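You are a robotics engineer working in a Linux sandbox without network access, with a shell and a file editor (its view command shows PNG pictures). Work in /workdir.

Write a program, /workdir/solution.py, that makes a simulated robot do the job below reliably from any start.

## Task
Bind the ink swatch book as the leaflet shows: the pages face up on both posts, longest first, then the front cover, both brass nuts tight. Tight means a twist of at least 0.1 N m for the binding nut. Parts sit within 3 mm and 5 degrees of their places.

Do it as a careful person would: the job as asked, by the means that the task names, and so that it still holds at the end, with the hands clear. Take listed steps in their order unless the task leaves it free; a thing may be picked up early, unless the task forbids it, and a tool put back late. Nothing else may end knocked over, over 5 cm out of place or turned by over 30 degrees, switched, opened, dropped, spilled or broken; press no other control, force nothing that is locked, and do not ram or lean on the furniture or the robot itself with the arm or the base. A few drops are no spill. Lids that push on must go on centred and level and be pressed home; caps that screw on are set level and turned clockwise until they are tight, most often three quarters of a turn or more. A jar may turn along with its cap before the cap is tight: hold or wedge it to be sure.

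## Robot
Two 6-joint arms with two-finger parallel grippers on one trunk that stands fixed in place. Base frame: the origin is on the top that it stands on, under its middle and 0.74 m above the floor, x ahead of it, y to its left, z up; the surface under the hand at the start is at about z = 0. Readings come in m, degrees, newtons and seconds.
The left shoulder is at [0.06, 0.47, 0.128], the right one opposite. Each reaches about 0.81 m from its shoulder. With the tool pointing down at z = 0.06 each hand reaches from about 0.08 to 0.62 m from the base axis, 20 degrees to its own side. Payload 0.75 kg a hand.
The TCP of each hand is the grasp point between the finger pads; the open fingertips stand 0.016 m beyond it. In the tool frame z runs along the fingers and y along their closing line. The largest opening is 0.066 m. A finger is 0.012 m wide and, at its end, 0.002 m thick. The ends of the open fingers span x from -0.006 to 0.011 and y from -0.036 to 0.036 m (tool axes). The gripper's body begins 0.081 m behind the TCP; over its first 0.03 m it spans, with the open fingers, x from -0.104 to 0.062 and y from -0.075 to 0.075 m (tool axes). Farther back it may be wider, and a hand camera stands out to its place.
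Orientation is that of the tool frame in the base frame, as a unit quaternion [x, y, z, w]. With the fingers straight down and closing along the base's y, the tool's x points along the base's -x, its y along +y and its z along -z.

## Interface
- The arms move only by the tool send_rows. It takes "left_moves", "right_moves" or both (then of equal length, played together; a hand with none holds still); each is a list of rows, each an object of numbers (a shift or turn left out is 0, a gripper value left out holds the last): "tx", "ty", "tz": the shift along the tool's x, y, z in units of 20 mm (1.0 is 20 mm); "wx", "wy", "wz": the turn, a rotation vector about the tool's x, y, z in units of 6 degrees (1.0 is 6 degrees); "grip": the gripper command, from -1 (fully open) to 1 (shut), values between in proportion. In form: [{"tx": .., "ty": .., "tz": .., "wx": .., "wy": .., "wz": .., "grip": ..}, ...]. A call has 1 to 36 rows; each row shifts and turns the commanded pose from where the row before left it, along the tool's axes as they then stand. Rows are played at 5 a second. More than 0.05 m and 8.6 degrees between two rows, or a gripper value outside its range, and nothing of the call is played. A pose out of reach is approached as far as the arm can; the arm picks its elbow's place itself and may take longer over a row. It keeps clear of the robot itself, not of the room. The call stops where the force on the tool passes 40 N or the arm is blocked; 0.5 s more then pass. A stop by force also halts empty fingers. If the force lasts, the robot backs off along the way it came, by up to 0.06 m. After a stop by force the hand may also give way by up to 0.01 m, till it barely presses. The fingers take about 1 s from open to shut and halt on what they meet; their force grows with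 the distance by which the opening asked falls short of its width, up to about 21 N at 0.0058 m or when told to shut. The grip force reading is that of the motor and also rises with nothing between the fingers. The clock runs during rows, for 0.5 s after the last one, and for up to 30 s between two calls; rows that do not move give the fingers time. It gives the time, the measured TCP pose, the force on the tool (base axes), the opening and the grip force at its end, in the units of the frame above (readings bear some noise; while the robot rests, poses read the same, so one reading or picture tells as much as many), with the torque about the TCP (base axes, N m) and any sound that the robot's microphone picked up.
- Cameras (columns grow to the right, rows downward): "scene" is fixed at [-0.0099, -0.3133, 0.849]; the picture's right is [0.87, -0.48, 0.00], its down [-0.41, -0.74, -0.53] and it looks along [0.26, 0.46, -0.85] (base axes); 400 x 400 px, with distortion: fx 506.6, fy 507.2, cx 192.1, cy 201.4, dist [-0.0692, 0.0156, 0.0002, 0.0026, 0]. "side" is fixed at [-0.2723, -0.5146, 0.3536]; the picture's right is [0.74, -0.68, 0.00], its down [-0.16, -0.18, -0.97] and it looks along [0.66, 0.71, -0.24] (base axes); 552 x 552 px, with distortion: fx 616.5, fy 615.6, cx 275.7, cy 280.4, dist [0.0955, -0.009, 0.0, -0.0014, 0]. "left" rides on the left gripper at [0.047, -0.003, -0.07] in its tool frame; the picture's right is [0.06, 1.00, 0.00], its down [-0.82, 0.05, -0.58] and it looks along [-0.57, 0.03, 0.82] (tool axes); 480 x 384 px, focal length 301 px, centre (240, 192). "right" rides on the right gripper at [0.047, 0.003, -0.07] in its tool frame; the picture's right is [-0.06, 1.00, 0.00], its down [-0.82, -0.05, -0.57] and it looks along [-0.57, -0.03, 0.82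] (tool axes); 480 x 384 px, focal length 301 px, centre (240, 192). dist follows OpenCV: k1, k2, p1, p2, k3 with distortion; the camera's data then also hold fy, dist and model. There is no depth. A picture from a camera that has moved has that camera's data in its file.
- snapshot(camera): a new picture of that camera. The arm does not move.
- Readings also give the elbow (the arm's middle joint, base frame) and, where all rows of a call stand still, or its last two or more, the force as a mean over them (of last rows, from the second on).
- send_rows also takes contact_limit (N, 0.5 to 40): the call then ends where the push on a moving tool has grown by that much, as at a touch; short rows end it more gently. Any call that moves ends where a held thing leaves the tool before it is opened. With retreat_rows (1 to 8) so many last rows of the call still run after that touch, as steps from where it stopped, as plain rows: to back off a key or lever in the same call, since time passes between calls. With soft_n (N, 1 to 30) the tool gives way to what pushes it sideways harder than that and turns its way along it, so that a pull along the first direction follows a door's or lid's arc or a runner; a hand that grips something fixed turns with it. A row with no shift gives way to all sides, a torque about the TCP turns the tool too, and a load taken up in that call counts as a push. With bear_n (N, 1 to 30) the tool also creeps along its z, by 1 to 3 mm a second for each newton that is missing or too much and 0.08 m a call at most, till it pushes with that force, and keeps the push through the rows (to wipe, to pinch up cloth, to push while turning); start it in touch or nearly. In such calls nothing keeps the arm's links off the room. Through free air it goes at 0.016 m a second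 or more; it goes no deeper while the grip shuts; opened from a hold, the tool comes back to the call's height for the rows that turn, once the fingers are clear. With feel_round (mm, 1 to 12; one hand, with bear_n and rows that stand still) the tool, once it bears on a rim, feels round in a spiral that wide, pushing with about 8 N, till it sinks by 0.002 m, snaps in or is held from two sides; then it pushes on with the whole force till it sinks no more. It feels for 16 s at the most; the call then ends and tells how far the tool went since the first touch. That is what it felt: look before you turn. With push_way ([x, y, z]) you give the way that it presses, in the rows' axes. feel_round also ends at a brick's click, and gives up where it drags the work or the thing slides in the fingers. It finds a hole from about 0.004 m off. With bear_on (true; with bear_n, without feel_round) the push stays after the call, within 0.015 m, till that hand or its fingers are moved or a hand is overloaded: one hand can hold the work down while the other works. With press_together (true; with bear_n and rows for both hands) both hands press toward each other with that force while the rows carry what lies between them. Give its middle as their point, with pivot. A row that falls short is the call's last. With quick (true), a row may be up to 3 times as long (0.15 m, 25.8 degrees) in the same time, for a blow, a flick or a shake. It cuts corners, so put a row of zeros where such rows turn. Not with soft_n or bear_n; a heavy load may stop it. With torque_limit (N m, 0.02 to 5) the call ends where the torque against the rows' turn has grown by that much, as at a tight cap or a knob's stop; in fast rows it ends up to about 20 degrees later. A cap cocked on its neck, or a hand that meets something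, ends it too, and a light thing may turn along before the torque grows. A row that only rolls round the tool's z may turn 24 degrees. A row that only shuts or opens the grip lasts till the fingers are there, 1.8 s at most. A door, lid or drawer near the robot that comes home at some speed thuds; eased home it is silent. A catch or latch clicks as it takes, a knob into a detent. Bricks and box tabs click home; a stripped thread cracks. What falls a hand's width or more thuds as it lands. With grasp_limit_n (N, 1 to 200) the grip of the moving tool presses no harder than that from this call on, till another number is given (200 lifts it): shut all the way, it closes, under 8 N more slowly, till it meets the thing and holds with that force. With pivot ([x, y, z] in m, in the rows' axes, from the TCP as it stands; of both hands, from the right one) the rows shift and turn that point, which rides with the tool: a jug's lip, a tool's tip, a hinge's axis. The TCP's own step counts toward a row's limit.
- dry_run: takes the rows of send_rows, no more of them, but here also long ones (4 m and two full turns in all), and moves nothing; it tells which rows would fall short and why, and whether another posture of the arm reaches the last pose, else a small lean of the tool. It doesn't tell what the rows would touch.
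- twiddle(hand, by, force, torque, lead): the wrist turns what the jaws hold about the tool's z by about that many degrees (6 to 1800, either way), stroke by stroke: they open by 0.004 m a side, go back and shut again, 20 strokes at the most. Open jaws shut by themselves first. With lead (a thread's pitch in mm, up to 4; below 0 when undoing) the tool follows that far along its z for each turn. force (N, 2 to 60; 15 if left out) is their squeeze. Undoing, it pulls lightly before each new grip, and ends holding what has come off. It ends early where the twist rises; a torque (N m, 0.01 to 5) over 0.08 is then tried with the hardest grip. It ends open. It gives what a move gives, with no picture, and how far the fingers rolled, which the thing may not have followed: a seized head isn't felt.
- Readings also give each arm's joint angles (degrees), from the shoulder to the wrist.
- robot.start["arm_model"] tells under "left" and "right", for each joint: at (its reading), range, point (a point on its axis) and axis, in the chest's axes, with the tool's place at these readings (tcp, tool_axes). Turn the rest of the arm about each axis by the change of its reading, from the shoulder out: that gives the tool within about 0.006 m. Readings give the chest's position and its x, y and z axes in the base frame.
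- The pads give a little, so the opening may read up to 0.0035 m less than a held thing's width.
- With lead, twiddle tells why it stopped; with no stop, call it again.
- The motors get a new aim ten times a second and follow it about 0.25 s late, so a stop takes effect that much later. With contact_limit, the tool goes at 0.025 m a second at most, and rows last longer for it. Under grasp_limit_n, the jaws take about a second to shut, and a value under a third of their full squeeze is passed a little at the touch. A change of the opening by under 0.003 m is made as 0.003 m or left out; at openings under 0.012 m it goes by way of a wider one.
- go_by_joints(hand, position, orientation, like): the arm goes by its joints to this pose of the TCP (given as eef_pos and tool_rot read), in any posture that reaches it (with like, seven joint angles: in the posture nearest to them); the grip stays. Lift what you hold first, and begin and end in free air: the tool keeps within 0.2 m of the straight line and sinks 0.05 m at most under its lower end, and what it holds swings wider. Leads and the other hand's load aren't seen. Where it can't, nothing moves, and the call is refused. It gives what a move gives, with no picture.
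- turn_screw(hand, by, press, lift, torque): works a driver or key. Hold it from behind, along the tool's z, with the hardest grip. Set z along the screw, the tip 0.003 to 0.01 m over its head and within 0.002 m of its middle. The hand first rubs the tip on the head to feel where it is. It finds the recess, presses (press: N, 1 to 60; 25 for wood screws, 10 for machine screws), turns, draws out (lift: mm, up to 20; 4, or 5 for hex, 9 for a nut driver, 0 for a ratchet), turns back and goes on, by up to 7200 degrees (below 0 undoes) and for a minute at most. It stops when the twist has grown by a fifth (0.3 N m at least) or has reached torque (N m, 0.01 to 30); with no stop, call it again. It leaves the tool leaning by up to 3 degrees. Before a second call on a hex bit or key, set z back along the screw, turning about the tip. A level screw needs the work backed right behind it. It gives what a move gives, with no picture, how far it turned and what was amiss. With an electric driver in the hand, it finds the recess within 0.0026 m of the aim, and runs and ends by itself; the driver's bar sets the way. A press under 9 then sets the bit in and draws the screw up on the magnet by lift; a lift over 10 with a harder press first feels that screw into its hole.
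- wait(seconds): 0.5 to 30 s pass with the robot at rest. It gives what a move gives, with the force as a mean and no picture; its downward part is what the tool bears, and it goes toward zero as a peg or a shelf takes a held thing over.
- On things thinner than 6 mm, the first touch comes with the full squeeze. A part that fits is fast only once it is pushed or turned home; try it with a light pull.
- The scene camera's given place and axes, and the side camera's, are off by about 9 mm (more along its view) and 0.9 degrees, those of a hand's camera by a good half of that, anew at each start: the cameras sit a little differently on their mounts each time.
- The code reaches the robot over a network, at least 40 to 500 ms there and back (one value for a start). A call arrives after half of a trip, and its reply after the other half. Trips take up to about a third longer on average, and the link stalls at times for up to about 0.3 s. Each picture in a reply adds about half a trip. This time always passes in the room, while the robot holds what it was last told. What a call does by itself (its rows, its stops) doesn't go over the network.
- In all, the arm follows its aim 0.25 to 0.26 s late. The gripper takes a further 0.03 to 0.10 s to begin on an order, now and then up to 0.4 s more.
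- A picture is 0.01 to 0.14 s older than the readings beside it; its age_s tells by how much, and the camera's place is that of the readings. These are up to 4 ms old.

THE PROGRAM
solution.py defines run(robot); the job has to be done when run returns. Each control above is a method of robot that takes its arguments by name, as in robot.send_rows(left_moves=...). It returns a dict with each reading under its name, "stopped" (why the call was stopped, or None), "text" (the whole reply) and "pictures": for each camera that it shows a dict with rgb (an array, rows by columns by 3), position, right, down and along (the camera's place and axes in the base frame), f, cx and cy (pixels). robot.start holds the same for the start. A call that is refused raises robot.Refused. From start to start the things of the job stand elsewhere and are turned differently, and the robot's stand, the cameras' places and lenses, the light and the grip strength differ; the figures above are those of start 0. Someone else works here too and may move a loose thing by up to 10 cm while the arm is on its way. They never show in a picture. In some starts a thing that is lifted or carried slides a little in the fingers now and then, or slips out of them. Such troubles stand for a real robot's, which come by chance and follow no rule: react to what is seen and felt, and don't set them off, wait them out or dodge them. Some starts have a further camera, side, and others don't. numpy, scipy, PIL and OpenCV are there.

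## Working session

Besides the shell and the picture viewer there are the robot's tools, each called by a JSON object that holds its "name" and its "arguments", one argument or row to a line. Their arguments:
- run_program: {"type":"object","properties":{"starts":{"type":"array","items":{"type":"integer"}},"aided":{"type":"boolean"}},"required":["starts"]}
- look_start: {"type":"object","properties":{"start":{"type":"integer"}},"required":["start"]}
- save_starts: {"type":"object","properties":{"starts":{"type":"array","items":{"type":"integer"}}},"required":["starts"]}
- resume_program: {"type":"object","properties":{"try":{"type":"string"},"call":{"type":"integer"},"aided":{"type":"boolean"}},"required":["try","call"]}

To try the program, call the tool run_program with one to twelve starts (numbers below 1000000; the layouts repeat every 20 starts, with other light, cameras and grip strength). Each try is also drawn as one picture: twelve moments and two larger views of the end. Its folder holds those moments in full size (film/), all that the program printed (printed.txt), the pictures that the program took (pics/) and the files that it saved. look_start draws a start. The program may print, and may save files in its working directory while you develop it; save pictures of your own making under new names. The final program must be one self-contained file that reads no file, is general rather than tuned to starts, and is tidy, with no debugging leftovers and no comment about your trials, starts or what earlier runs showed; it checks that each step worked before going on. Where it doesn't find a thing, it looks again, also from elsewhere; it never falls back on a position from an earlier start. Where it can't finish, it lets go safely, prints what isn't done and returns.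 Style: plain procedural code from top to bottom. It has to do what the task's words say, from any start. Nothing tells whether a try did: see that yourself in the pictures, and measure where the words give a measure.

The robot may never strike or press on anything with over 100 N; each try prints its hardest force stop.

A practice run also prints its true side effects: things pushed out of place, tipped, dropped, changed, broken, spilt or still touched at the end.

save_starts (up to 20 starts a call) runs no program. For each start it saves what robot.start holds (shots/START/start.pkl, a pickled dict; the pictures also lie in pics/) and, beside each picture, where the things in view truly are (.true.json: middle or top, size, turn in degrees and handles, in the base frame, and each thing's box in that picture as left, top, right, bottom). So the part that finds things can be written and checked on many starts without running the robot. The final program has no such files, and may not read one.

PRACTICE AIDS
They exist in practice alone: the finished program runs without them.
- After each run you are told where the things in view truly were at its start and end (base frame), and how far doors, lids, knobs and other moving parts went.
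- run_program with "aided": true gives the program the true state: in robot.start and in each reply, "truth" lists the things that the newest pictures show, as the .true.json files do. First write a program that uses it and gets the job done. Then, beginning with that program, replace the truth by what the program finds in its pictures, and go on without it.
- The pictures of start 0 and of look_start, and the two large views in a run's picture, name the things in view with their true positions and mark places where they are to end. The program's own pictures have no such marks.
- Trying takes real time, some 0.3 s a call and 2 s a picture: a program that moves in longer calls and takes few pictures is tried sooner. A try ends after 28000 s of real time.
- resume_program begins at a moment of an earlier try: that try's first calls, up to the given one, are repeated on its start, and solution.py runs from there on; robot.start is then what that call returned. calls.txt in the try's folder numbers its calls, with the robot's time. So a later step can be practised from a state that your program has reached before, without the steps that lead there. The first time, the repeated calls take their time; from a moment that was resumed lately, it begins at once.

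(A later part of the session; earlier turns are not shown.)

```bash
cd /workdir && cat src/c_arm.py src/d_look.py
```

```text
# ---------------------------------------------------------------- the arms
# The readings come from the motors. Each arm learns from its own pictures of the board how
# they relate to the truth: where the book lies, the joints' offsets, the camera's seat.

DOUBT = np.r_[[50 * MM] * 2, 3 * MM, [0.3 * DEG] * 2, 15 * DEG,
              0.1 * DEG, [1.5 * DEG] * 2, [3 * DEG] * 3,
              [4 * MM] * 3, [0.6 * DEG] * 3,
              [1 * DEG] * 2, [3 * DEG] * 2]
PRESSING = 5.5
STRAIGHTEST_ELBOW = 18 * DEG


def read_pose(reply, hand):
    matrix = pose(reply[hand + "_eef_pos"])
    matrix[:3, :3] = Rotation.from_quat(reply[hand + "_tool_rot"]).as_matrix()
    return matrix


def camera_of(picture):
    return from_axes(picture["position"], picture["right"], picture["down"], picture["along"])


def make_arm(robot, hand):
    start = robot.start
    model = start["arm_model"][hand]
    chest = np.array(start["chest position"])
    axes = np.array(model["axis"])[JOINTS]
    tool = read_pose(start, hand)
    arm = {"robot": robot, "hand": hand, "side": 1 if hand == "left" else -1,
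           "zero": np.array(model["at"])[JOINTS] * DEG,
           "range": np.array(model["range"])[JOINTS] * DEG,
           "points": np.array(model["point"])[JOINTS] + chest,
           "axes": axes / norm(axes, axis=1, keepdims=True),
           "tool": from_axes(model["tcp"] + chest, *model["tool_axes"]),
           "seat": inv(tool) @ camera_of(start["pictures"][hand]),
           "command": tool, "book": np.eye(4), "errors": np.zeros(len(DOUBT)),
           "doubt": DOUBT.copy(), "trim": np.eye(4), "fixes": [], "way": np.zeros(6),
           "sag": np.zeros(6), "parked": False}
    note_reply(arm, start)
    return arm


def forward(arm, joints):
    """The tool's pose and its Jacobian, in the base frame."""
    chain = np.eye(4)
    points, axes = [], []
    for point, axis, angle in zip(arm["points"], arm["axes"], joints - arm["zero"]):
        points.append(apply(chain, point))
        axes.append(chain[:3, :3] @ axis)
        link = pose(turn=axis * angle)
        link[:3, 3] = point - link[:3, :3] @ point
        chain = chain @ link
    tool = chain @ arm["tool"]
    return tool, np.r_[np.cross(axes, tool[:3, 3] - np.array(points)).T, np.array(axes).T]


def joint_step(jacobian, miss):
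    return np.linalg.solve(jacobian.T @ jacobian + 1e-5 * np.eye(6), jacobian.T @ miss)


def solve_joints(arm, target, joints, place=None):
    """Joints near the given ones that bring the tool to target, and the distance left."""
    joints = joints.copy()
    for _ in range(40):
        tool, jacobian = forward(arm, joints)
        miss = difference(place(arm, joints) if place else tool, target)
        miss = np.r_[tool[:3, :3] @ miss[:3], tool[:3, :3] @ miss[3:]]
        step = joint_step(jacobian, miss)
        bend = STRAIGHTEST_ELBOW - joints[2]
        if step[2] < bend:
            step = joint_step(jacobian * (1, 1, 0, 1, 1, 1), miss - jacobian[:, 2] * bend)
            step[2] = bend
        joints += step / max(1, abs(step).max() / 0.3)
        if norm(step) < 1e-4:
            break
    return joints, norm(miss)


def modelled_tool(arm, joints, errors):
    levers = forward(arm, joints)[1][2, 1:5]
    true_joints = joints + errors[6:12] + np.r_[0, errors[18:] * levers, 0]
    return inv(arm["book"] @ pose(errors[:3], errors[3:6])) @ forward(arm, true_joints)[0]


def tool_at(arm, joints=None):
    """Where the tool truly is in the book's frame, now or at the given readings."""
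    return modelled_tool(arm, arm["joints"] if joints is None else joints, arm["errors"]) @ arm["trim"]


def camera_seat(arm, errors=None):
    errors = arm["errors"] if errors is None else errors
    return pose(errors[12:15], errors[15:18]) @ arm["seat"]


def camera_at(arm):
    return tool_at(arm) @ camera_seat(arm)


def anchor(arm, camera):
    """Make the arm's model agree with a measured pose of its camera."""
    arm["trim"] = inv(modelled_tool(arm, arm["joints"], arm["errors"])) @ camera @ inv(camera_seat(arm))


def learn(arm, camera):
    arm["fixes"].append((arm["joints"], camera))
    estimate_errors(arm)


def estimate_errors(arm):
    """Fit the arm's errors to all measured poses of its camera."""
    def misses(scaled):
        errors = scaled * arm["doubt"]
        seat = camera_seat(arm, errors)
        rows = [difference(modelled_tool(arm, joints, errors) @ seat, seen) / spread_of(0.5, 0.5, 0.15, 0.15)
                for joints, seen in arm["fixes"]]
        return np.r_[np.ravel(rows), scaled]

    arm["errors"] = least_squares(misses, arm["errors"] / arm["doubt"], max_nfev=5).x * arm["doubt"]
    arm["trim"] = np.eye(4)


def note_reply(arm, reply):
    hand = arm["hand"]
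    rough = np.array(reply[hand + "_joint angles"])[JOINTS] * DEG
    arm["joints"] = solve_joints(arm, read_pose(reply, hand), rough)[0]
    arm["gap"] = reply[hand + "_finger_gap"]
    arm["reply"] = reply


def play(arm, commands, **options):
    """Play commanded poses (base frame), one a row. Returns why it was stopped, if it was."""
    grip = options.pop("grip", None)
    for first in range(0, len(commands), 36):
        rows = []
        for command in commands[first:first + 36]:
            step = difference(arm["command"], command) / np.repeat([20 * MM, 6 * DEG], 3)
            rows.append(dict(zip(("tx", "ty", "tz", "wx", "wy", "wz"), step.tolist())))
            if grip is not None:
                rows[-1]["grip"] = float(grip)
            arm["command"] = command
        reply = arm["robot"].send_rows(**{arm["hand"] + "_moves": rows}, **options)
        note_reply(arm, reply)
        if reply["stopped"] or "out of reach" in reply["text"]:
            arm["command"] = read_pose(reply, arm["hand"])
            dprint('STOP', (reply["stopped"] or "out of reach")[:90]) if 'torque' not in str(reply['stopped']) else 0
            return reply["stopped"] or "out of reach"
    return None


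def posture_for(arm, target):
    """The joints for a pose of the tool, or None where it is out of easy reach."""
    joints = np.array([0, 0, 90, 0, 70, 0]) * DEG
    toward = apply(arm["book"], target[:3, 3]) - arm["points"][0]
    ahead = forward(arm, joints)[0][:3, 3] - arm["points"][0]
    joints[0] = (np.arctan2(toward[1], toward[0]) - np.arctan2(ahead[1], ahead[0])) * arm["axes"][0, 2]
    joints[5] = difference(tool_at(arm, joints), target)[5] * arm["axes"][5] @ arm["tool"][:3, 2]
    joints, miss = solve_joints(arm, target, joints, tool_at)
    joints = (joints + np.pi) % (2 * np.pi) - np.pi
    room = np.minimum(joints - arm["range"][:, 0], arm["range"][:, 1] - joints)
    easy = room.min() > 4 * DEG and 25 * DEG < joints[2] < 151 * DEG and joints[4] > 10 * DEG
    return joints if miss < MM and easy else None


def is_pressing(arm):
    return arm["reply"][arm["hand"] + "_ft_force"][2] > PRESSING


def friction(arm, joints):
    """How far each joint trails its command. The shoulder's friction grows with its load."""
    lever = abs(forward(arm, joints)[1][2, 1])
    return np.array([0.21, 1.45 * lever, 0.35, 0, 0, 0.15]) * DEG


def move(arm, target, stride=20 * MM):
    """Bring the tool straight to a pose, leading each joint by its sag and its friction."""
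    start, joints = tool_at(arm), arm["joints"]
    step = difference(start, target)
    count = int(np.ceil(max(norm(step[:3]) / stride, norm(step[3:]) / (4.5 * DEG), 1e-6)))
    sag = solve_joints(arm, arm["command"], joints)[0] - joints - arm["way"] * friction(arm, joints)
    if not is_pressing(arm) and not arm["reply"].get("stopped") and abs(sag).max() < 5 * DEG:
        arm["sag"] = sag
    commands = []
    for share in np.arange(1, count + 1) / count:
        ahead = solve_joints(arm, between(start, target, share ** 2 * (3 - 2 * share)), joints, tool_at)[0]
        arm["way"] = np.clip(arm["way"] + (ahead - joints) / (0.1 * DEG), -1, 1)
        joints = ahead
        commands.append(forward(arm, joints + arm["sag"] + arm["way"] * friction(arm, joints))[0])
    path = [arm["command"]]
    for command in commands + commands[-1:]:
        step = difference(path[-1], command)
        count = int(max(norm(step[:3]) / (45 * MM), norm(step[3:]) / (8 * DEG))) + 1
        path += [between(path[-1], command, (i + 1) / count) for i in range(count)]
    return play(arm, path[1:])


def step_down(arm, goal, height):
    """Move to this height over the goal, taking out most of what the tool is off sideways.

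    Returns by how much it stays too high.
    """
    target = between(tool_at(arm), goal, 0.7)
    target[2, 3] = goal[2, 3] + height
    move(arm, target, 5 * MM)
    return tool_at(arm)[2, 3] - target[2, 3]


def set_grip(arm, gap, force=200):
    play(arm, [arm["command"]], grip=1 - 2 * gap / OPEN, grasp_limit_n=force)


def make_view(picture, rgb):
    return {"layers": np.dstack([rgb, line_layer(rgb)]).astype(np.float32), "f": picture["f"],
            "centre": np.array([picture["cx"], picture["cy"]]) - 0.5,
            "free": np.ones(rgb.shape[:2], np.uint8), "picture": picture}


def take_view(arm):
    """A new picture from the hand's camera, with the fingers blanked out."""
    picture = arm["robot"].snapshot(camera=arm["hand"])["pictures"][arm["hand"]]
    view = make_view(picture, picture["rgb"].astype(np.float32))
    outline = np.array([(9.7, 0, 17), (9.7, 3, 17), (-3, 0, 17), (-26, 6, -45), (22, 6, -45),
                        (22, 30, -45), (-26, 30, -45)]) * MM + (0, arm["gap"] / 2 - MM, 0)
    for side in (1, -1):
        view = hide(view, apply(inv(camera_seat(arm)), outline * (1, side, 1)))
    dlog('view', camera=camera_at(arm), free=view['free'], tool=tool_at(arm))
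    return view


# ---------------------------------------------------------------- getting about

TRAVEL_HEIGHT = 70 * MM


def raised(place, height):
    return pose((0, 0, height)) @ place


def rise(arm):
    for _ in range(2):
        here = tool_at(arm)
        if here[2, 3] < TRAVEL_HEIGHT - 8 * MM:
            move(arm, raised(here, TRAVEL_HEIGHT - here[2, 3]), 10 * MM)


def travel(arm, target):
    """Go to a pose by way of a height that clears the posts."""
    rise(arm)
    above = raised(target, max(0, TRAVEL_HEIGHT - target[2, 3]))
    stops = [above] if target[2, 3] >= TRAVEL_HEIGHT else [above, target]
    joints = posture_for(arm, above)
    if joints is not None and abs(joints - arm["joints"]).max() > 75 * DEG:
        halfway = tool_at(arm, (joints + arm["joints"]) / 2)
        halfway[:3, 3] = (tool_at(arm)[:3, 3] + above[:3, 3]) / 2
        stops.insert(0, halfway)
    for stop in stops:
        stopped = move(arm, stop)
        if stopped and ("out of reach" in stopped or "left the tool" in stopped):
            stopped = move(arm, stop)
        if stopped and "out of reach" not in stopped:
            raise Unfinished(f"the {arm['hand']} arm was stopped on its way")


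def park(arm):
    if not arm["parked"]:
        side = arm["side"]
        travel(arm, inv(arm["book"]) @ tool_down((0.30, 0.42 * side, 0.2), -90 * DEG * side, 20 * DEG))
        arm["parked"] = True


def facing(arm):
    """The heading along the book that points away from the arm's shoulder."""
    return 0 if arm["side"] > 0 else np.pi


def first_in_reach(arm, targets):
    return next((target for target in targets if posture_for(arm, target) is not None), None)


def call_up(arms, arm):
    """Give this arm the room to itself, and let it learn its errors if it has not yet."""
    for other in arms:
        if other is not arm:
            park(other)
    arm["parked"] = False
    if not arm["fixes"]:
        calibrate(arm)


# ---------------------------------------------------------------- finding the book

def camera_from_jig(arm, view, radius, turn):
    """The camera's pose in the book's frame, from the jig around the back cover; None if unseen."""
    camera = camera_at(arm)
    spread = spread_of(10, 10, 3, 5)
    for _, guess in search_model(view, camera, MODELS["jig"], 0.0, (82 * MM, 0), radius,
                                 np.arange(-turn, turn + 1, 3) * DEG):
        placed, _, jig = fit_model(view, inv(camera) @ guess, MODELS["jig"], spread)
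        for reach in (8, 4):
            placed, _, board = fit_model(view, placed, MODELS["board"], spread, reach)
        dprint(arm['hand'], 'jig', jig.sum(), round(jig.mean(), 2), board.sum(), round(board.mean(), 2), difference(camera, inv(placed)) / U6)
        if jig.sum() >= 16 and jig.mean() > 0.7 and board.sum() > 40 and board.mean() > 0.4:
            return inv(placed)
    return None


def find_book(arms):
    """Find the book with the left hand's camera and give both arms its rough place."""
    left, right = arms
    park(right)
    for x, y in ((0.30, 0.12), (0.27, 0.02), (0.30, 0.24), (0.22, 0.12)):
        left["book"] = yawed((x, y + 0.08, BOARD_TOP), -90 * DEG)
        travel(left, tool_down((0.08, 0, 0.23), 0, 30 * DEG))
        camera = camera_from_jig(left, take_view(left), 0.2, 45)
        if camera is not None:
            book = left["book"] @ camera_at(left) @ inv(camera)
            left["book"] = yawed((book[0, 3], book[1, 3], BOARD_TOP), yaw_of(book))
            learn(left, camera)
            calibrate(left)
            right["book"] = left["book"] @ pose(left["errors"][:3], left["errors"][3:6])
            return
    raise Unfinished("the back cover was not found")


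def calibrate(arm):
    """Look at the jig from several postures, then find the fingertips in those pictures."""
    side = arm["side"]
    pictures = []
    for x, y, z, swing, lean in ((0, 0, 130, 0, 30), (30, 20, 90, 35, 20), (30, 20, 90, 80, 0),
                                 (0, 0, 100, 130, 5), (0, 0, 80, 60, 30), (-20, 0, 80, 0, 5),
                                 (-30, 0, 75, 0, 25)):
        target = first_in_reach(arm, [tool_down(np.array([82 + side * (x - back), y, z]) * MM,
                                                facing(arm) - side * swing * DEG, lean * DEG)
                                      for back in (15, 40, 65, 90, 115)])
        if target is not None:
            travel(arm, target)
            view = take_view(arm)
            pictures.append(view["picture"]["rgb"])
            camera = camera_from_jig(arm, view, 50 * MM, 12)
            if camera is not None:
                learn(arm, camera)
    if len(arm["fixes"]) < 3:
        raise Unfinished(f"the {arm['hand']} hand could not see the back cover well")
    blend = make_view(view["picture"], np.mean(pictures, axis=0, dtype=np.float32))
    placed = inv(camera_seat(arm))
    for reach in (16, 5):
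        placed, _, matched = fit_model(blend, placed, fingers_model(arm["gap"]), spread_of(3, 3, 0.4, 0.4), reach)
    dprint('fingers', round(matched.mean(), 2), (placed @ camera_seat(arm))[:3, 3] / MM, turn_of(placed @ camera_seat(arm)) / DEG)
    if matched.mean() > 0.6:
        arm["seat"] = inv(placed)
        arm["errors"][12:18] = 0
        arm["doubt"][12:18] = spread_of(0.15, 0.15, 0.2, 0.2)
        estimate_errors(arm)
    e = arm['errors']; dprint('ERR off', e[6:12] / DEG, 'seat', e[12:15] * 1e3, e[15:18] / DEG, 'sag', e[18:] / DEG)


def take_bearings(arm, view):
    """Correct the arm's idea of its place by the board's grid. Returns whether the grid was seen."""
    camera = camera_at(arm)
    placed, _, matched = fit_model(view, inv(camera), MODELS["board"], spread_of(3, 3, 0.5, 0.5), 9)
    miss = difference(tool_at(arm), inv(placed) @ inv(camera_seat(arm)))
    dprint('    grid', matched.sum(), round(matched.mean(), 2), miss / U6); dlog('fit', T=placed, model='board')
    if matched.sum() < 9 or matched.mean() < 0.45 or norm(miss[:3]) > 5 * MM:
        return False
    anchor(arm, inv(placed))
    return True


# ---------------------------------------------------------------- finding the parts

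NUT_MATCH = 0.68


def middle_of(name, place):
    return apply(place, (SHEETS.get(name, 0) / 2 * MM, 0, 0))


def sight_sheet(arm, view, name, guess, spread, reach=12, rolls=(0,)):
    """The pose of a sheet that lies near the guess, rolled by one of these angles; or None."""
    camera = camera_at(arm)
    best, most = None, 0.35 * len(MODELS[name])
    for angle in rolls:
        placed = inv(camera) @ guess @ pose(turn=(angle * DEG, 0, 0))
        for radius in (reach, 6, 4) if len(rolls) > 1 else (reach, 4):
            placed, pieces, matched = fit_model(view, placed, MODELS[name], spread, radius)
        crosswise = matched[abs(pieces[:, 6]) > 0.5 * MM]
        dprint('    see', name, matched.sum(), round(matched.mean(), 2), crosswise.sum(), len(crosswise), difference(guess, camera @ placed) / U6); dlog('fit', T=placed, model=name)
        if matched.sum() >= most and matched.mean() >= 0.55 and crosswise.sum() >= max(7, 0.5 * len(crosswise)):
            best, most = camera @ placed, matched.sum() + 1
            if matched.mean() > 0.8:
                break
    return best


def search_sheet(arm, view, name, middle, radius, yaws):
    """The pose at which this sheet shows most clearly within radius of middle, or None."""
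    camera = camera_at(arm)
    for score, guess in search_model(view, camera, MODELS[name], middle[2], middle, radius, yaws):
        if score > 0.25:
            dprint('   score', round(score, 2))
            place = sight_sheet(arm, view, name, guess, spread_of(5, 6, 5, 4), 8, (0, 18, -18))
            if place is not None and sheet_name(view, inv(camera) @ place) == name:
                _, y, z = middle_of(name, place)
                if y < LEAFLET_FOOT and -15 * MM < z < TRAVEL_HEIGHT:
                    return place
    return None


def is_upright(place):
    return place[2, 2] > 0.7


def fit_nut(arm, view, guess, spread):
    """How well a nut that lies as guessed matches the picture (0 to 1), and its pose."""
    on_edge = tilt_of(guess) > 45 * DEG
    if on_edge:
        spread = np.r_[1.5 * MM, spread[:2], 12 * DEG, 0.5 * DEG, 0.3 * DEG]
    else:
        guess = pose(guess[:3, 3], (0 if is_upright(guess) else np.pi, 0, 0))
        spread = np.r_[spread[:3], [0.3 * DEG] * 3]
    camera = camera_at(arm)
    placed = inv(camera) @ guess
    for reach in (16, 8, 4) if on_edge else (12, 4):
        placed, _, matched = fit_model(view, placed, nut_model(placed, on_edge), spread, reach)
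    dlog('fit', T=placed, model='nut', on_edge=on_edge, share=matched.mean())
    return matched.mean() * (matched.sum() >= 13), camera @ placed


def sight(arm, view, name, guess, spread):
    """The pose of a part that lies near the guess, or None."""
    if name != "nut":
        return sight_sheet(arm, view, name, guess, spread)
    share, place = fit_nut(arm, view, guess, spread)
    dprint('    see nut', round(share, 2), difference(guess, place) / U6)
    return place if share >= NUT_MATCH else None


def flat_nuts(arm, view, middle, radius):
    """The poses of the nuts that lie flat within radius of middle, all taken as upright."""
    camera = camera_at(arm)
    places = [sight(arm, view, "nut", guess, spread_of(5, 6, 0, 0))
              for score, guess in search_model(view, camera, MODELS["nut"], middle[2], middle, radius, [0])
              if score > 0.25]
    return [place for place in places if place is not None and is_nut(view, inv(camera) @ place)]


def search_nut(arm, view, middle, radius):
    """The loose nut within radius of middle that is handiest, however it lies; or None."""
    camera = camera_at(arm)
    upright, overturned = pose((0, 0, NUT_HEIGHT)), pose(turn=(np.pi, 0, 0))
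    on_edge = [yawed((0, 0, NUT_RADIUS), yaw) @ pose(turn=(0, np.pi / 2, 0)) @ pose((0, 0, NUT_WALL / 2))
               for yaw in np.arange(0, 360, 30) * DEG]
    feet = [along_ray(camera, top, NUT_HEIGHT) * (1, 1, 0) if top[2] < 1.5 * NUT_HEIGHT else top - upright[:3, 3]
            for top in (place[:3, 3] for place in flat_nuts(arm, view, middle, radius))]
    feet += [spot for spot in brass_spots(view, camera) if norm((spot - middle)[:2]) < 1.4 * radius]
    found = []
    for index, foot in enumerate(feet):
        on_post = norm(POSTS - along_ray(camera, foot + (0, 0, NUT_WALL), POST_TOP) * (1, 1, 0), axis=1).min() < 14 * MM
        if on_post or foot[1] > LEAFLET_FOOT or any(norm(foot - other) < 12 * MM for other in feet[:index]):
            continue
        fits = [fit_nut(arm, view, pose(foot) @ lie, spread_of(6, 1.5, 0, 0)) for lie in [upright, overturned] + on_edge]
        share, place = max(fits, key=lambda fit: fit[0] + 0.08 * is_upright(fit[1]))
        dprint('   lies', foot / MM, np.array([fits[0][0], fits[1][0], max(f[0] for f in fits[2:])]), place[:3, 2])
        if share >= (NUT_MATCH if is_upright(place) else 0.8):
            found.append(place)
    return min(found, key=lambda place: norm(place[:2, 3]) - is_upright(place), default=None)


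def look_from_above(arms, spot):
    """A picture of the board around this spot, and the arm that took it; None if none reaches."""
    for arm in sorted(arms, key=lambda arm: arm["parked"]):
        target = first_in_reach(arm, [tool_down(spot + (-back * arm["side"], 0, 0.19), facing(arm), lean * DEG)
                                      for back, lean in ((0.06, 33), (0.12, 45))])
        if target is not None:
            call_up(arms, arm)
            travel(arm, target)
            return arm, take_view(arm)
    return None, None


def look_around(arms, name, seen, wanted):
    """Look over the board until the part shows; note the other wanted parts on the way."""
    last = middle_of(name, seen.pop(name)) if name in seen else np.array([1.0, 0, 0])
    near = [(290, 60), (80, 90), (-130, 60)]
    far = [(x, y) for x in (-230, -30, 180, 390) for y in (-60, 140)]
    for group in (near, far):
        for spot in sorted((np.array([x, y, 9]) * MM for x, y in group), key=lambda spot: norm(spot - last)):
            arm, view = look_from_above(arms, spot)
            for other in wanted if view else ():
                if other not in seen:
                    place = (search_nut(arm, view, spot, 0.14) if other == "nut" else
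                             search_sheet(arm, view, other, spot, 0.14, np.arange(0, 360, 4) * DEG))
                    if place is not None:
                        seen[other] = place
                        dprint('FOUND', other, place[:3, 3] / MM, yaw_of(place) / DEG, tilt_of(place) / DEG)
            if name in seen:
                return
    raise Unfinished(f"the {name} was not found")
```

```bash
cd /workdir && cat src/e_sheets.py src/f_nuts.py src/g_main.py src/dev.py
```

```text
# ---------------------------------------------------------------- taking hold of parts

SHEET_FORCE = 14
NUT_OPENING = 40 * MM
FINGERTIPS = np.array([(x, y, 16) for x in (8.4, -1.55) for y in (-26, 26)]) * MM


def seat_of(name):
    """The height of a sheet's top face in the bound book."""
    return (list(SHEETS).index(name) + 2) * SHEET_THICKNESS


def grip_on_sheet(name, place, heading, lean, shift):
    """The tool's pose in a sheet's frame, across its long edges.

    The tips reach below it where there is room, but not so far that they would
    land on the stack before the sheet is past the posts' shoulders.
    """
    on_rails = abs(middle_of(name, place)[2] - RAIL_TOP - SHEET_THICKNESS) < 2.5 * MM and tilt_of(place) < 3 * DEG
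    overhang = min(4.5 * MM if on_rails else MM, POST_SHOULDER + 0.7 * MM - seat_of(name))
    tool = tool_down((0, 0, 0), heading, lean)
    tips = apply(tool, FINGERTIPS)
    along = (SHEETS[name] / 2 - 6 * np.cos(heading) + shift) * MM
    return pose((along - tips[:, 0].mean(), 0, -SHEET_THICKNESS - overhang - tips[:, 2].min())) @ tool


def around_wheel(middle, heading, lean):
    """The tool's pose with the fingers' ends around the middle of a nut's wheel, clear of the board."""
    beyond = min(5 * MM, middle[2] - 1.5 * MM)
    return tool_down(middle, heading, lean) @ pose((0, 0, beyond - 16 * MM))


def grips_on(arm, name, place, shift):
    """Ways to hold a part, the best first. shift: how far from a sheet's middle (mm) to begin."""
    if name == "nut":
        heading, ways = facing(arm), [(0, 25), (-20, 25), (24, 25)]
        if is_upright(place):
            ways = [(-20, 0), (0, 25), (12, 25), (24, 25)]
        elif tilt_of(place) > 45 * DEG:
            heading = np.arctan2(-place[1, 2], -place[0, 2])
            ways = [(turn, lean) for lean in (25, 12, 0) for turn in (0, -15, 15)]
        middle = apply(place, (0, 0, -NUT_WALL / 2))
        return [inv(place) @ around_wheel(middle, heading + arm["side"] * turn * DEG, lean * DEG)
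                for turn, lean in ways]
    ways = [(0, 25), (0, 10), (180, 10), (180, 0), (180, 25)]
    if tilt_of(place) > 8 * DEG or middle_of(name, place)[2] < 7 * MM:
        ways.insert(4, ways.pop(0))
    return [grip_on_sheet(name, place, facing(arm) + turn * DEG, lean * DEG, along)
            for along in (shift, -20, 20, -35, 35) for turn, lean in ways]


def choose_grip(arms, name, place, goal, shift):
    """An arm and a grip that reach the part both where it is and at its goal; or None, None."""
    if name == "nut" and not is_upright(place):
        goal = place
    for grips in zip(*(grips_on(arm, name, place, shift) for arm in arms)):
        choices = []
        for arm, grip in zip(arms, grips):
            postures = [posture_for(arm, raised(at @ grip, height))
                        for at in (place, goal) for height in (0, 55 * MM)]
            if all(joints is not None for joints in postures):
                bend = min(joints[2] for joints in postures) + (0 if arm["parked"] else 10 * DEG)
                choices.append((bend, arm, grip))
        if choices:
            return max(choices, key=lambda choice: choice[0])[1:]
    return None, None


def look_closely(arm, name, place, grip):
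    """Hover over a part. Returns its pose as seen from there, or None if it is gone."""
    middle = middle_of(name, place)
    if name == "nut":
        travel(arm, raised(place @ grip, 45 * MM))
        return search_nut(arm, take_view(arm), middle, 20 * MM)
    level = yawed(middle, yaw_of(place)) @ pose(-middle_of(name, np.eye(4)))
    travel(arm, raised(level @ grip, 45 * MM))
    return search_sheet(arm, take_view(arm), name, middle, 25 * MM, yaw_of(place) + np.arange(-12, 13, 3) * DEG)


def hover_over(arms, name, place, goal, shift=0):
    """Bring an arm over a part. Returns the arm, the part's pose (None if it is gone) and a grip."""
    for _ in range(3):
        arm, grip = choose_grip(arms, name, place, goal, shift)
        if arm is None:
            break
        dprint('=====', name, arm['hand'], shift, round(tilt_of(place @ grip) / DEG))
        call_up(arms, arm)
        place = look_closely(arm, name, place, grip)
        if place is not None:
            grip = choose_grip([arm], name, place, goal, shift)[1]
        if grip is not None:
            return arm, place, grip
    raise Unfinished(f"the {name} part is out of reach")


def approach(arm, name, place, grip):
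    """Lower the open fingers around a part, looking on the way. Returns its pose if they got there."""
    if norm(difference(tool_at(arm), place @ grip)[3:]) > 8 * DEG:
        travel(arm, raised(place @ grip, 45 * MM))
    for height in (18, 8, 3, 0):
        short = step_down(arm, place @ grip, height * MM)
        if is_pressing(arm) and short + height * MM > 7 * MM:
            dprint('  blocked', height, short / MM)
            return None
        if height in (18, 3):
            place = sight(arm, take_view(arm), name, place, spread_of(3, 3, 2, 2))
            if place is None:
                return None
    for _ in range(3):
        miss = tool_at(arm)[:3, 3] - (place @ grip)[:3, 3]
        dprint('  grasp miss', miss / MM)
        if is_pressing(arm):
            dprint('  resting')
            step_down(arm, place @ grip, miss[2])
            break
        if abs(miss[2]) < 0.8 * MM and norm(miss[:2]) < 2 * MM:
            break
        step_down(arm, place @ grip, 0.3 * miss[2])
    return place


def is_holding(arm, name):
    return arm["gap"] > (18 if name == "nut" else 45) * MM


def track(arm, name, held):
    """Look at the held part and the board. Returns the part's pose in the tool's frame, or None."""
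    if not is_holding(arm, name):
        return None
    view = take_view(arm)
    guess = tool_at(arm) @ held
    place = sight(arm, view, name, guess, spread_of(3, 3, 3, 3))
    if place is None and name == "nut":
        place = next(iter(flat_nuts(arm, view, guess[:3, 3], 12 * MM)), None)
    elif place is None:
        place = search_sheet(arm, view, name, middle_of(name, guess), 20 * MM,
                             yaw_of(guess) + np.arange(-9, 10, 3) * DEG)
    if place is None:
        return None
    held = inv(tool_at(arm)) @ place
    low, high = MODELS[name].min(axis=0) - 2 * MM, MODELS[name].max(axis=0) + 2 * MM
    depth = NUT_HEIGHT if name == "nut" else SHEET_THICKNESS
    corners = [(x, y, z) for x in (low[0], high[0]) for y in (low[1], high[1]) for z in (0, -depth)]
    take_bearings(arm, hide(view, apply(inv(camera_seat(arm)) @ held, corners)))
    return held


def put_back(arm, name, taken_at):
    """Bring a part that is still in the fingers back to just above where it was taken."""
    if is_holding(arm, name):
        dprint('  PUT BACK')
        travel(arm, raised(taken_at, 4 * MM))


# ---------------------------------------------------------------- the sheets

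def hole_offsets(place):
    """Where a sheet's holes are, counted from the feet of the posts."""
    return apply(place, POSTS) - POSTS


def is_on_posts(place):
    offsets = hole_offsets(place)
    return norm(offsets[:, :2], axis=1).max() < 2.7 * MM and offsets[:, 2].max() < POST_TOP + MM


def is_seated(name, place):
    return (is_on_posts(place) and abs(hole_offsets(place)[:, 2] - seat_of(name)).max() < 2.5 * MM
            and tilt_of(place) < 3 * DEG)


def shifted_aim(aim, miss):
    """After a catch at this miss, aim a little to the other side."""
    return np.r_[np.clip(0.7 * aim[:2] - 0.4 * miss[:2], -0.8 * MM, 0.8 * MM), 0]


def thread_sheet(arm, name, held):
    """Lower the held sheet over both posts to just above its seat. Returns whether it got there.

    It may catch on the posts' tips or shoulders: it is then lifted and lowered anew.
    """
    clear = POST_TOP + SHEET_THICKNESS + 2 * MM
    if not is_on_posts(tool_at(arm) @ held):
        rise(arm)
        held = track(arm, name, held)
        if held is None:
            return False
        travel(arm, pose((0, 0, clear + 13 * MM)) @ inv(held))
    aim = np.zeros(3)
    for _ in range(60):
        held = track(arm, name, held)
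        if held is None:
            return False
        place = tool_at(arm) @ held
        offsets = hole_offsets(place)
        height, miss = offsets[:, 2].max(), norm(offsets[:, :2] - aim[:2], axis=1).max()
        overhang = -apply(inv(held), FINGERTIPS)[:, 2].min() - SHEET_THICKNESS
        release = seat_of(name) + max(overhang, 0)
        dprint('  holes', offsets.ravel() / MM, 'rel', round(release / MM, 1), arm['reply'][arm['hand'] + '_ft_force'])
        on_shoulder = height > POST_SHOULDER + SHEET_THICKNESS - MM > release + MM
        if is_on_posts(place) and height < release + 2 * MM and not on_shoulder:
            return True
        if is_pressing(arm) and height < clear + MM:
            aim = shifted_aim(aim, offsets.mean(axis=0))
            dprint('   CAUGHT', aim / MM)
            height += 4 * MM
        elif not is_on_posts(place) and height < clear + 3 * MM and miss > 1.3 * MM:
            height = max(clear + 4 * MM, height + 3 * MM)
        else:
            height = max(height - 4.5 * MM, release - 0.5 * MM)
        step_down(arm, pose(aim) @ inv(held), height)
    return False


def bind_sheet(arms, name, seen):
    """Put one sheet on the posts and see that it lies there."""
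    order = list(SHEETS)
    goal = pose((0, 0, seat_of(name)))
    for shift in (0, 0, 0, -20, 20, 0, -30, 30):
        if name not in seen:
            look_around(arms, name, seen, order[order.index(name):])
        arm, place, grip = hover_over(arms, name, seen[name], goal, shift)
        if place is not None and is_seated(name, place):
            return
        if place is not None:
            place = approach(arm, name, place, grip)
        if place is not None:
            taken_at = tool_at(arm)
            set_grip(arm, 0, SHEET_FORCE)
            dprint('  gap', arm['gap'])
            threaded = thread_sheet(arm, name, inv(taken_at) @ place)
            if not threaded and tool_at(arm)[2, 3] > POST_TOP:
                put_back(arm, name, taken_at)
            set_grip(arm, OPEN)
            place = None
            if threaded:
                place = sight_sheet(arm, take_view(arm), name, goal, spread_of(3, 5, 5, 2), rolls=(0, 10, 20))
        rise(arm)
        if place is None:
            look_around(arms, name, seen, [name])
            continue
        dprint('  seated', is_seated(name, place), hole_offsets(place).ravel() / MM, seat_of(name), tilt_of(place) / DEG)
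        if is_seated(name, place):
            return
        seen[name] = place
    raise Unfinished(f"the {name} sheet could not be put on the posts")


# ---------------------------------------------------------------- the nuts

NUT_SEAT = 8 * SHEET_THICKNESS + NUT_HEIGHT
TURNING_HEIGHT = NUT_SEAT + 8 * MM
WRIST_END = 155 * DEG
SNUG, TIGHT, TIGHT_ENOUGH = 0.07, 0.15, 0.11


def thread_nut(arm, held, grip, post):
    """Slip the held nut over the post's tip, anew each time it catches. Returns whether it went on."""
    on_tip = post + (0, 0, POST_TOP + NUT_HEIGHT)
    level = pose(on_tip - grip[:3, 3]) @ grip
    rise(arm)
    held = track(arm, "nut", held)
    if held is None:
        return False
    travel(arm, raised(level @ pose(-held[:3, 3]), 15 * MM))
    aim = np.zeros(3)
    for _ in range(40):
        held = track(arm, "nut", held)
        if held is None:
            return False
        offset = (tool_at(arm) @ held)[:3, 3] - on_tip
        height, miss = offset[2], norm(offset[:2] - aim[:2])
        dprint('  nut', 0, offset / MM, held[:3, 3] / MM, arm['reply'][arm['hand'] + '_ft_force'])
        if height < -2.7 * MM and norm(offset[:2]) < 2.2 * MM:
            return True
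        if is_pressing(arm) and height < 2 * MM:
            aim = shifted_aim(aim, offset)
            dprint('   CAUGHT', aim / MM)
            height = 3 * MM
        elif height < 4 * MM and miss > 1.5 * MM:
            height = max(5 * MM, height + 3 * MM)
        else:
            height = max(height - 4.5 * MM, -4 * MM)
        step_down(arm, pose(aim) @ level @ pose(-held[:3, 3]), height)
    return False


def nut_on_post(arm, post, height):
    """Look at the post: the middle of the top of the nut on it, or None."""
    view = take_view(arm)
    take_bearings(arm, view)
    guess = pose(post + (0, 0, height))
    place = sight(arm, view, "nut", guess, spread_of(1, 3, 1, 1))
    for place in [place] if place is not None else flat_nuts(arm, view, guess[:3, 3], 12 * MM):
        if norm(place[:2, 3] - post[:2]) < 3 * MM:
            return place[:3, 3]
    return None


def tip_nut_up(arm):
    """Set the held, fallen nut down on free board with the hand swung far the other way.

    One that stood on its rim then lands upright; one that lay upside down lands on its rim.
    """
    spot = np.array([82 - 102 * arm["side"], 100, 15]) * MM
    target = around_wheel(spot, facing(arm) + np.pi, -45 * DEG)
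    travel(arm, raised(target, 15 * MM))
    take_bearings(arm, take_view(arm))
    for height in (6, 1, 0):
        if not is_pressing(arm):
            step_down(arm, target, height * MM)


def place_nut(arms, post):
    """Put a loose nut on the post and see that it sits there."""
    seen = {"nut": pose((82 * MM, 85 * MM, 0))}
    for _ in range(12):
        look_around(arms, "nut", seen, ["nut"])
        arm, place, grip = hover_over(arms, "nut", seen["nut"], pose(post + (0, 0, NUT_SEAT)))
        if place is not None:
            set_grip(arm, NUT_OPENING)
            place = approach(arm, "nut", place, grip)
        placed = False
        if place is not None:
            taken_at = tool_at(arm)
            set_grip(arm, 0)
            dprint('  gap', arm['gap'])
            if is_holding(arm, "nut") and not is_upright(place):
                dprint('TIP%.0f' % place[2, 2])
                tip_nut_up(arm)
            elif not thread_nut(arm, inv(taken_at) @ place, grip, post):
                put_back(arm, "nut", taken_at)
            set_grip(arm, NUT_OPENING)
            placed = is_upright(place) and nut_on_post(arm, post, NUT_SEAT + 5 * MM) is not None
        rise(arm)
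        if placed:
            return
        set_grip(arm, OPEN)
    raise Unfinished("a nut could not be put on its post")


def roll(arm, angle, step, **options):
    """Turn the wrist alone, clockwise from above. Returns why it was stopped, if it was."""
    count = int(np.ceil(abs(angle) / step))
    return play(arm, [arm["command"] @ pose(turn=(0, 0, angle * (i + 1) / count)) for i in range(count)], **options)


def go_to_nut(arms, post):
    """Bring an upright hand down around the nut on the post. Returns its arm."""
    for arm in sorted(arms, key=lambda arm: arm["parked"]):
        target = tool_down((*post[:2], TURNING_HEIGHT), facing(arm) - 20 * DEG * arm["side"], 0)
        if all(posture_for(arm, raised(target, height)) is not None for height in (0, 30 * MM)):
            call_up(arms, arm)
            travel(arm, raised(target, 25 * MM))
            set_grip(arm, NUT_OPENING)
            take_bearings(arm, take_view(arm))
            for height in (14, 6, 2):
                step_down(arm, target, height * MM)
            return arm
    raise Unfinished("a post is out of reach")


def centre_on_nut(arm, post, height):
    """Bring the open fingers around the nut on the post. Returns the height of its top, or None."""
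    top = nut_on_post(arm, post, height)
    for _ in range(3):
        here = tool_at(arm)
        target = tool_down((*post[:2], TURNING_HEIGHT), yaw_of(here), 0)
        miss = here[:3, 3] - target[:3, 3]
        dprint('   centre', miss / MM, None if top is None else top / MM)
        if norm(miss[:2]) < 1.7 * MM and abs(miss[2]) < 2 * MM:
            break
        step_down(arm, target, 0.3 * miss[2])
    return None if top is None else top[2]


def stroke(arm, post, height, angle, step, twist):
    """Grip the nut and turn it until it resists with this twist. Returns its height and whether it did."""
    if arm["joints"][5] - angle < -WRIST_END:
        roll(arm, arm["joints"][5] - WRIST_END, 23 * DEG)
    height = centre_on_nut(arm, post, height) or height
    set_grip(arm, 0)
    if abs(arm["gap"] - 22.5 * MM) > 3 * MM:
        raise Unfinished("a nut is no longer on its post")
    start, wrist = arm["command"], arm["joints"][5]
    stopped = roll(arm, angle, step, torque_limit=twist)
    resisted = "torque" in str(stopped)
    dprint('  stroke', round(height / MM, 1), resisted, round(arm['joints'][5] / DEG), arm['gap'], arm['reply'][arm['hand'] + '_ft_force'], arm['reply'][arm['hand'] + '_torque'], (tool_at(arm)[:3, 3] - post) / MM)
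    set_grip(arm, NUT_OPENING)
    if stopped:
        play(arm, [start @ pose(turn=(0, 0, wrist - arm["joints"][5]))] * 2)
    return height, resisted


def run_down(arm, post):
    """Spin the nut down the thread until it bears on the cover."""
    height = NUT_SEAT + 5 * MM
    for _ in range(18):
        height, resisted = stroke(arm, post, height, 300 * DEG, 20 * DEG, SNUG)
        if resisted and height < NUT_SEAT + 2.5 * MM:
            return
    raise Unfinished("a nut did not run down its thread")


def tighten(arm, post):
    """Short strokes until the nut holds against the full twist."""
    for twist in [TIGHT] * 6 + [TIGHT_ENOUGH] * 2:
        if stroke(arm, post, NUT_SEAT, 30 * DEG, 5 * DEG, twist)[1]:
            return
    raise Unfinished("a nut did not come tight")


# ---------------------------------------------------------------- the job

def bind_book(arms, left_to_do):
    """Do the steps in order, striking each off the list once it is seen or felt to be done."""
    seen = {}
    find_book(arms)
    for name in SHEETS:
        st(arms)
        bind_sheet(arms, name, seen)
        left_to_do.pop(0)
    for post in POSTS:
        st(arms)
        place_nut(arms, post)
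        arm = go_to_nut(arms, post)
        run_down(arm, post)
        tighten(arm, post)
        rise(arm)
        set_grip(arm, OPEN)
        left_to_do.pop(0)
    for post in POSTS:
        dprint('===== recheck')
        arm = go_to_nut(arms, post)
        tighten(arm, post)
        rise(arm)
    left_to_do.pop(0)


def clear_hands(robot, arms):
    """Open both hands and move them away from the work."""
    for arm in arms:
        try:
            if arm["gap"] < NUT_OPENING - 2 * MM or 45 * MM < arm["gap"] < OPEN - 5 * MM:
                set_grip(arm, OPEN if arm["gap"] > NUT_OPENING else NUT_OPENING)
            park(arm)
        except (Unfinished, robot.Refused) as trouble:
            print(f"The {arm['hand']} hand could not be parked: {trouble}")


def run(robot):
    arms = [make_arm(robot, hand) for hand in ("left", "right")]
    left_to_do = [f"{name} sheet" for name in SHEETS] + ["first nut", "second nut", "last check of the nuts"]
    try:
        bind_book(arms, left_to_do)
        print("The book is bound and both nuts are tight.")
    except (Unfinished, robot.Refused) as trouble:
        print(f"Stopped: {trouble}. Not done: {', '.join(left_to_do)}.")
    clear_hands(robot, arms)
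import pickle as _pickle, traceback as _tb, builtins as _b
LOG=[]
U6=np.repeat([MM,DEG],3)
_TXT=[]
def dprint(*a):
    _TXT.append('[%d] '%sum(e['kind']=='call' for e in LOG)+' '.join(str(x) for x in a))
class _Proxy:
    def __init__(s,r): s.r=r; s.start=r.start; s.Refused=r.Refused
    def __getattr__(s,n):
        f=getattr(s.r,n)
        def g(**k):
            r=f(**k); LOG.append(dict(kind='call',name=n,args=k,r=r)); return r
        return g
def dlog(kind,**k): LOG.append(dict(kind=kind,**k))
def print(*a):
    dprint('PRINT',*a); _b.print(*a)
_run=run
def run(robot):
    np.set_printoptions(precision=2,suppress=True,linewidth=200)
    LOG.append(dict(kind='start',r=robot.start))
    try: _run(_Proxy(robot))
    except Exception: print(_tb.format_exc())
    finally:
        _pickle.dump(LOG,open('log.pkl','wb')); open('dev.txt','w').write('\n'.join(_TXT)+'\n')
def st(arms): dlog('state', arms=[{k: (v if not isinstance(v, (np.ndarray, list)) else v.copy()) for k, v in a.items() if k not in ('robot', 'reply')} for a in arms])
```

```bash
cd /workdir && cat exp_tip.py; cat build.py; cat film.py sumr.py; ls runs | tail -30
```

```text
def stage_tip(arms, rng, near, wrong):
    """practice only: lay a nut on its rim (or on further to upside down)"""
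    arm = arms[0]; call_up(arms, arm); set_grip(arm, OPEN)
    arm, view = look_from_above([arm], np.r_[near[:2], .009])
    place = search_nut(arm, view, np.r_[near[:2], .009], 0.03)
    if place is None: dprint('STAGE lost'); return None
    a = place[:3, 2]
    heading = np.arctan2(a[1], a[0]) if abs(a[2]) < .5 else -20 * DEG
    for h in (0, -12, 12):
        pick = around_wheel(apply(place, (0, 0, -NUT_WALL / 2)), heading + h * DEG, 25 * DEG)
        if posture_for(arm, pick) is not None: break
    set_grip(arm, NUT_OPENING)
    travel(arm, raised(pick, .045))
    approach(arm, "nut", place, inv(place) @ pick); set_grip(arm, 0)
    for _ in range(200):
        spot = np.r_[near[:2] + rng.uniform(-.012, .012, 2), .0145]
        target = around_wheel(spot, rng.uniform(60, 200 if near[0] < 0.06 else 120) * DEG if not wrong else 170 * DEG, -45 * DEG)
        if posture_for(arm, target) is not None and posture_for(arm, raised(target, .05)) is not None: break
    else: target = raised(pick, .05); dprint('STAGE no pose')
    travel(arm, raised(target, .03))
    travel(arm, raised(target, .015)) if 0 else step_down(arm, target, .015)
    for h in (6, 1, 0): step_down(arm, target, h * MM)
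    set_grip(arm, NUT_OPENING); rise(arm); dprint('STAGE')
    return spot


def run(robot):
    arms = [make_arm(robot, hand) for hand in ("left", "right")]
    rng = np.random.default_rng(int(robot.start['left_eef_pos'][0] * 1e4))
    find_book(arms)
    spot = stage_tip(arms, rng, np.array([.037, .085]), True)
    stage_tip(arms, rng, spot, False)
    seen = {"nut": pose((82 * MM, 85 * MM, 0))}
    look_around(arms, "nut", seen, ["nut"])
    stage_tip(arms, rng, seen["nut"][:3, 3], False)
    for post in POSTS:
        place_nut(arms, post)
    for arm in arms: park(arm)
import sys
parts=sys.argv[1:]
open('solution.py','w').write(''.join(open(p).read() for p in parts))
# usage: film.py run first last [cols scale]  -> snapshots with fits
exec(open('t2.py').read())
import sys
r,a,b=sys.argv[1],int(sys.argv[2]),int(sys.argv[3]); cols=int(sys.argv[4]) if len(sys.argv)>4 else 4; sc=float(sys.argv[5]) if len(sys.argv)>5 else 1
L=pickle.load(open(f'runs/{r}/log.pkl','rb')); k=0; out=[]
for e in L:
    if e['kind']=='call':
        k+=1
        if e['name']=='snapshot' and a<=k<=b:
            p=list(e['r']['pictures'].values())[0]; out.append([k,make_view(p,p['rgb'].astype(np.float32)),{}])
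    if e['kind']=='fit' and out and out[-1][0]==k and e['model']!='board':
        if e['model']!='nut': out[-1][2].setdefault(e['model'],(e['T'],MODELS[e['model']]))
        elif e.get('share',1)>out[-1][2].get('s',0): out[-1][2].update(s=e.get('share',1),nut=(e['T'],nut_model(e['T'],e.get('on_edge',False))))
sheet([draw(v,[x for q,x in it.items() if q!='s'] if len(sys.argv)<7 else []) for k,v,it in out],cols,'v/a.png',sc,[k for k,_,_ in out])
import sys,re,glob
for r in sorted(glob.glob(f'runs/{sys.argv[1]}_start*'),key=lambda r:int(r.split('start')[1])):
    out=[];c=0;lost=0
    for l in open(r+'/dev.txt'):
        m=re.match(r'\[(\d+)\] +(.*)',l)
        if not m: continue
        k,t=m.groups()
        if t.startswith('====='): 
            if c: out.append(f'c{c}')
            c=0; w=t.split()[1:]; out.append(f'|{k}:'+(w[0][:3]+w[1][0].upper()+''.join('/'+x for x in w[2:] if x not in('0','25')) if len(w)>1 else w[0][:3]))
        elif t.startswith('CAUGHT'): c+=1
        elif t.startswith('seated False'): out.append('UNSEATED')
        elif t.startswith(('PUT','blocked','resting','felt','DONE','PRINT','LOST','STOP','TIP','STAGE','PAT')): out.append(t[:60 if t.startswith('PRINT') else 8] if not t.startswith('STOP') else 'STOP:'+t.split(': ')[-1][:22].replace(' ','_').strip())
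    print(r.split('_')[1],' '.join(out))
021_start4
021_start5
021_start6
022_start1
023_start1
023_start10
023_start11
023_start3
023_start4
023_start5
023_start6
023_start7
023_start8
023_start9
024_start1
024_start12
024_start13
024_start5
024_start7
024_start8
025_start12
025_start14
025_start16
025_start17
025_start18
025_start19
025_start2
025_start8
026_start0
026_start12
```

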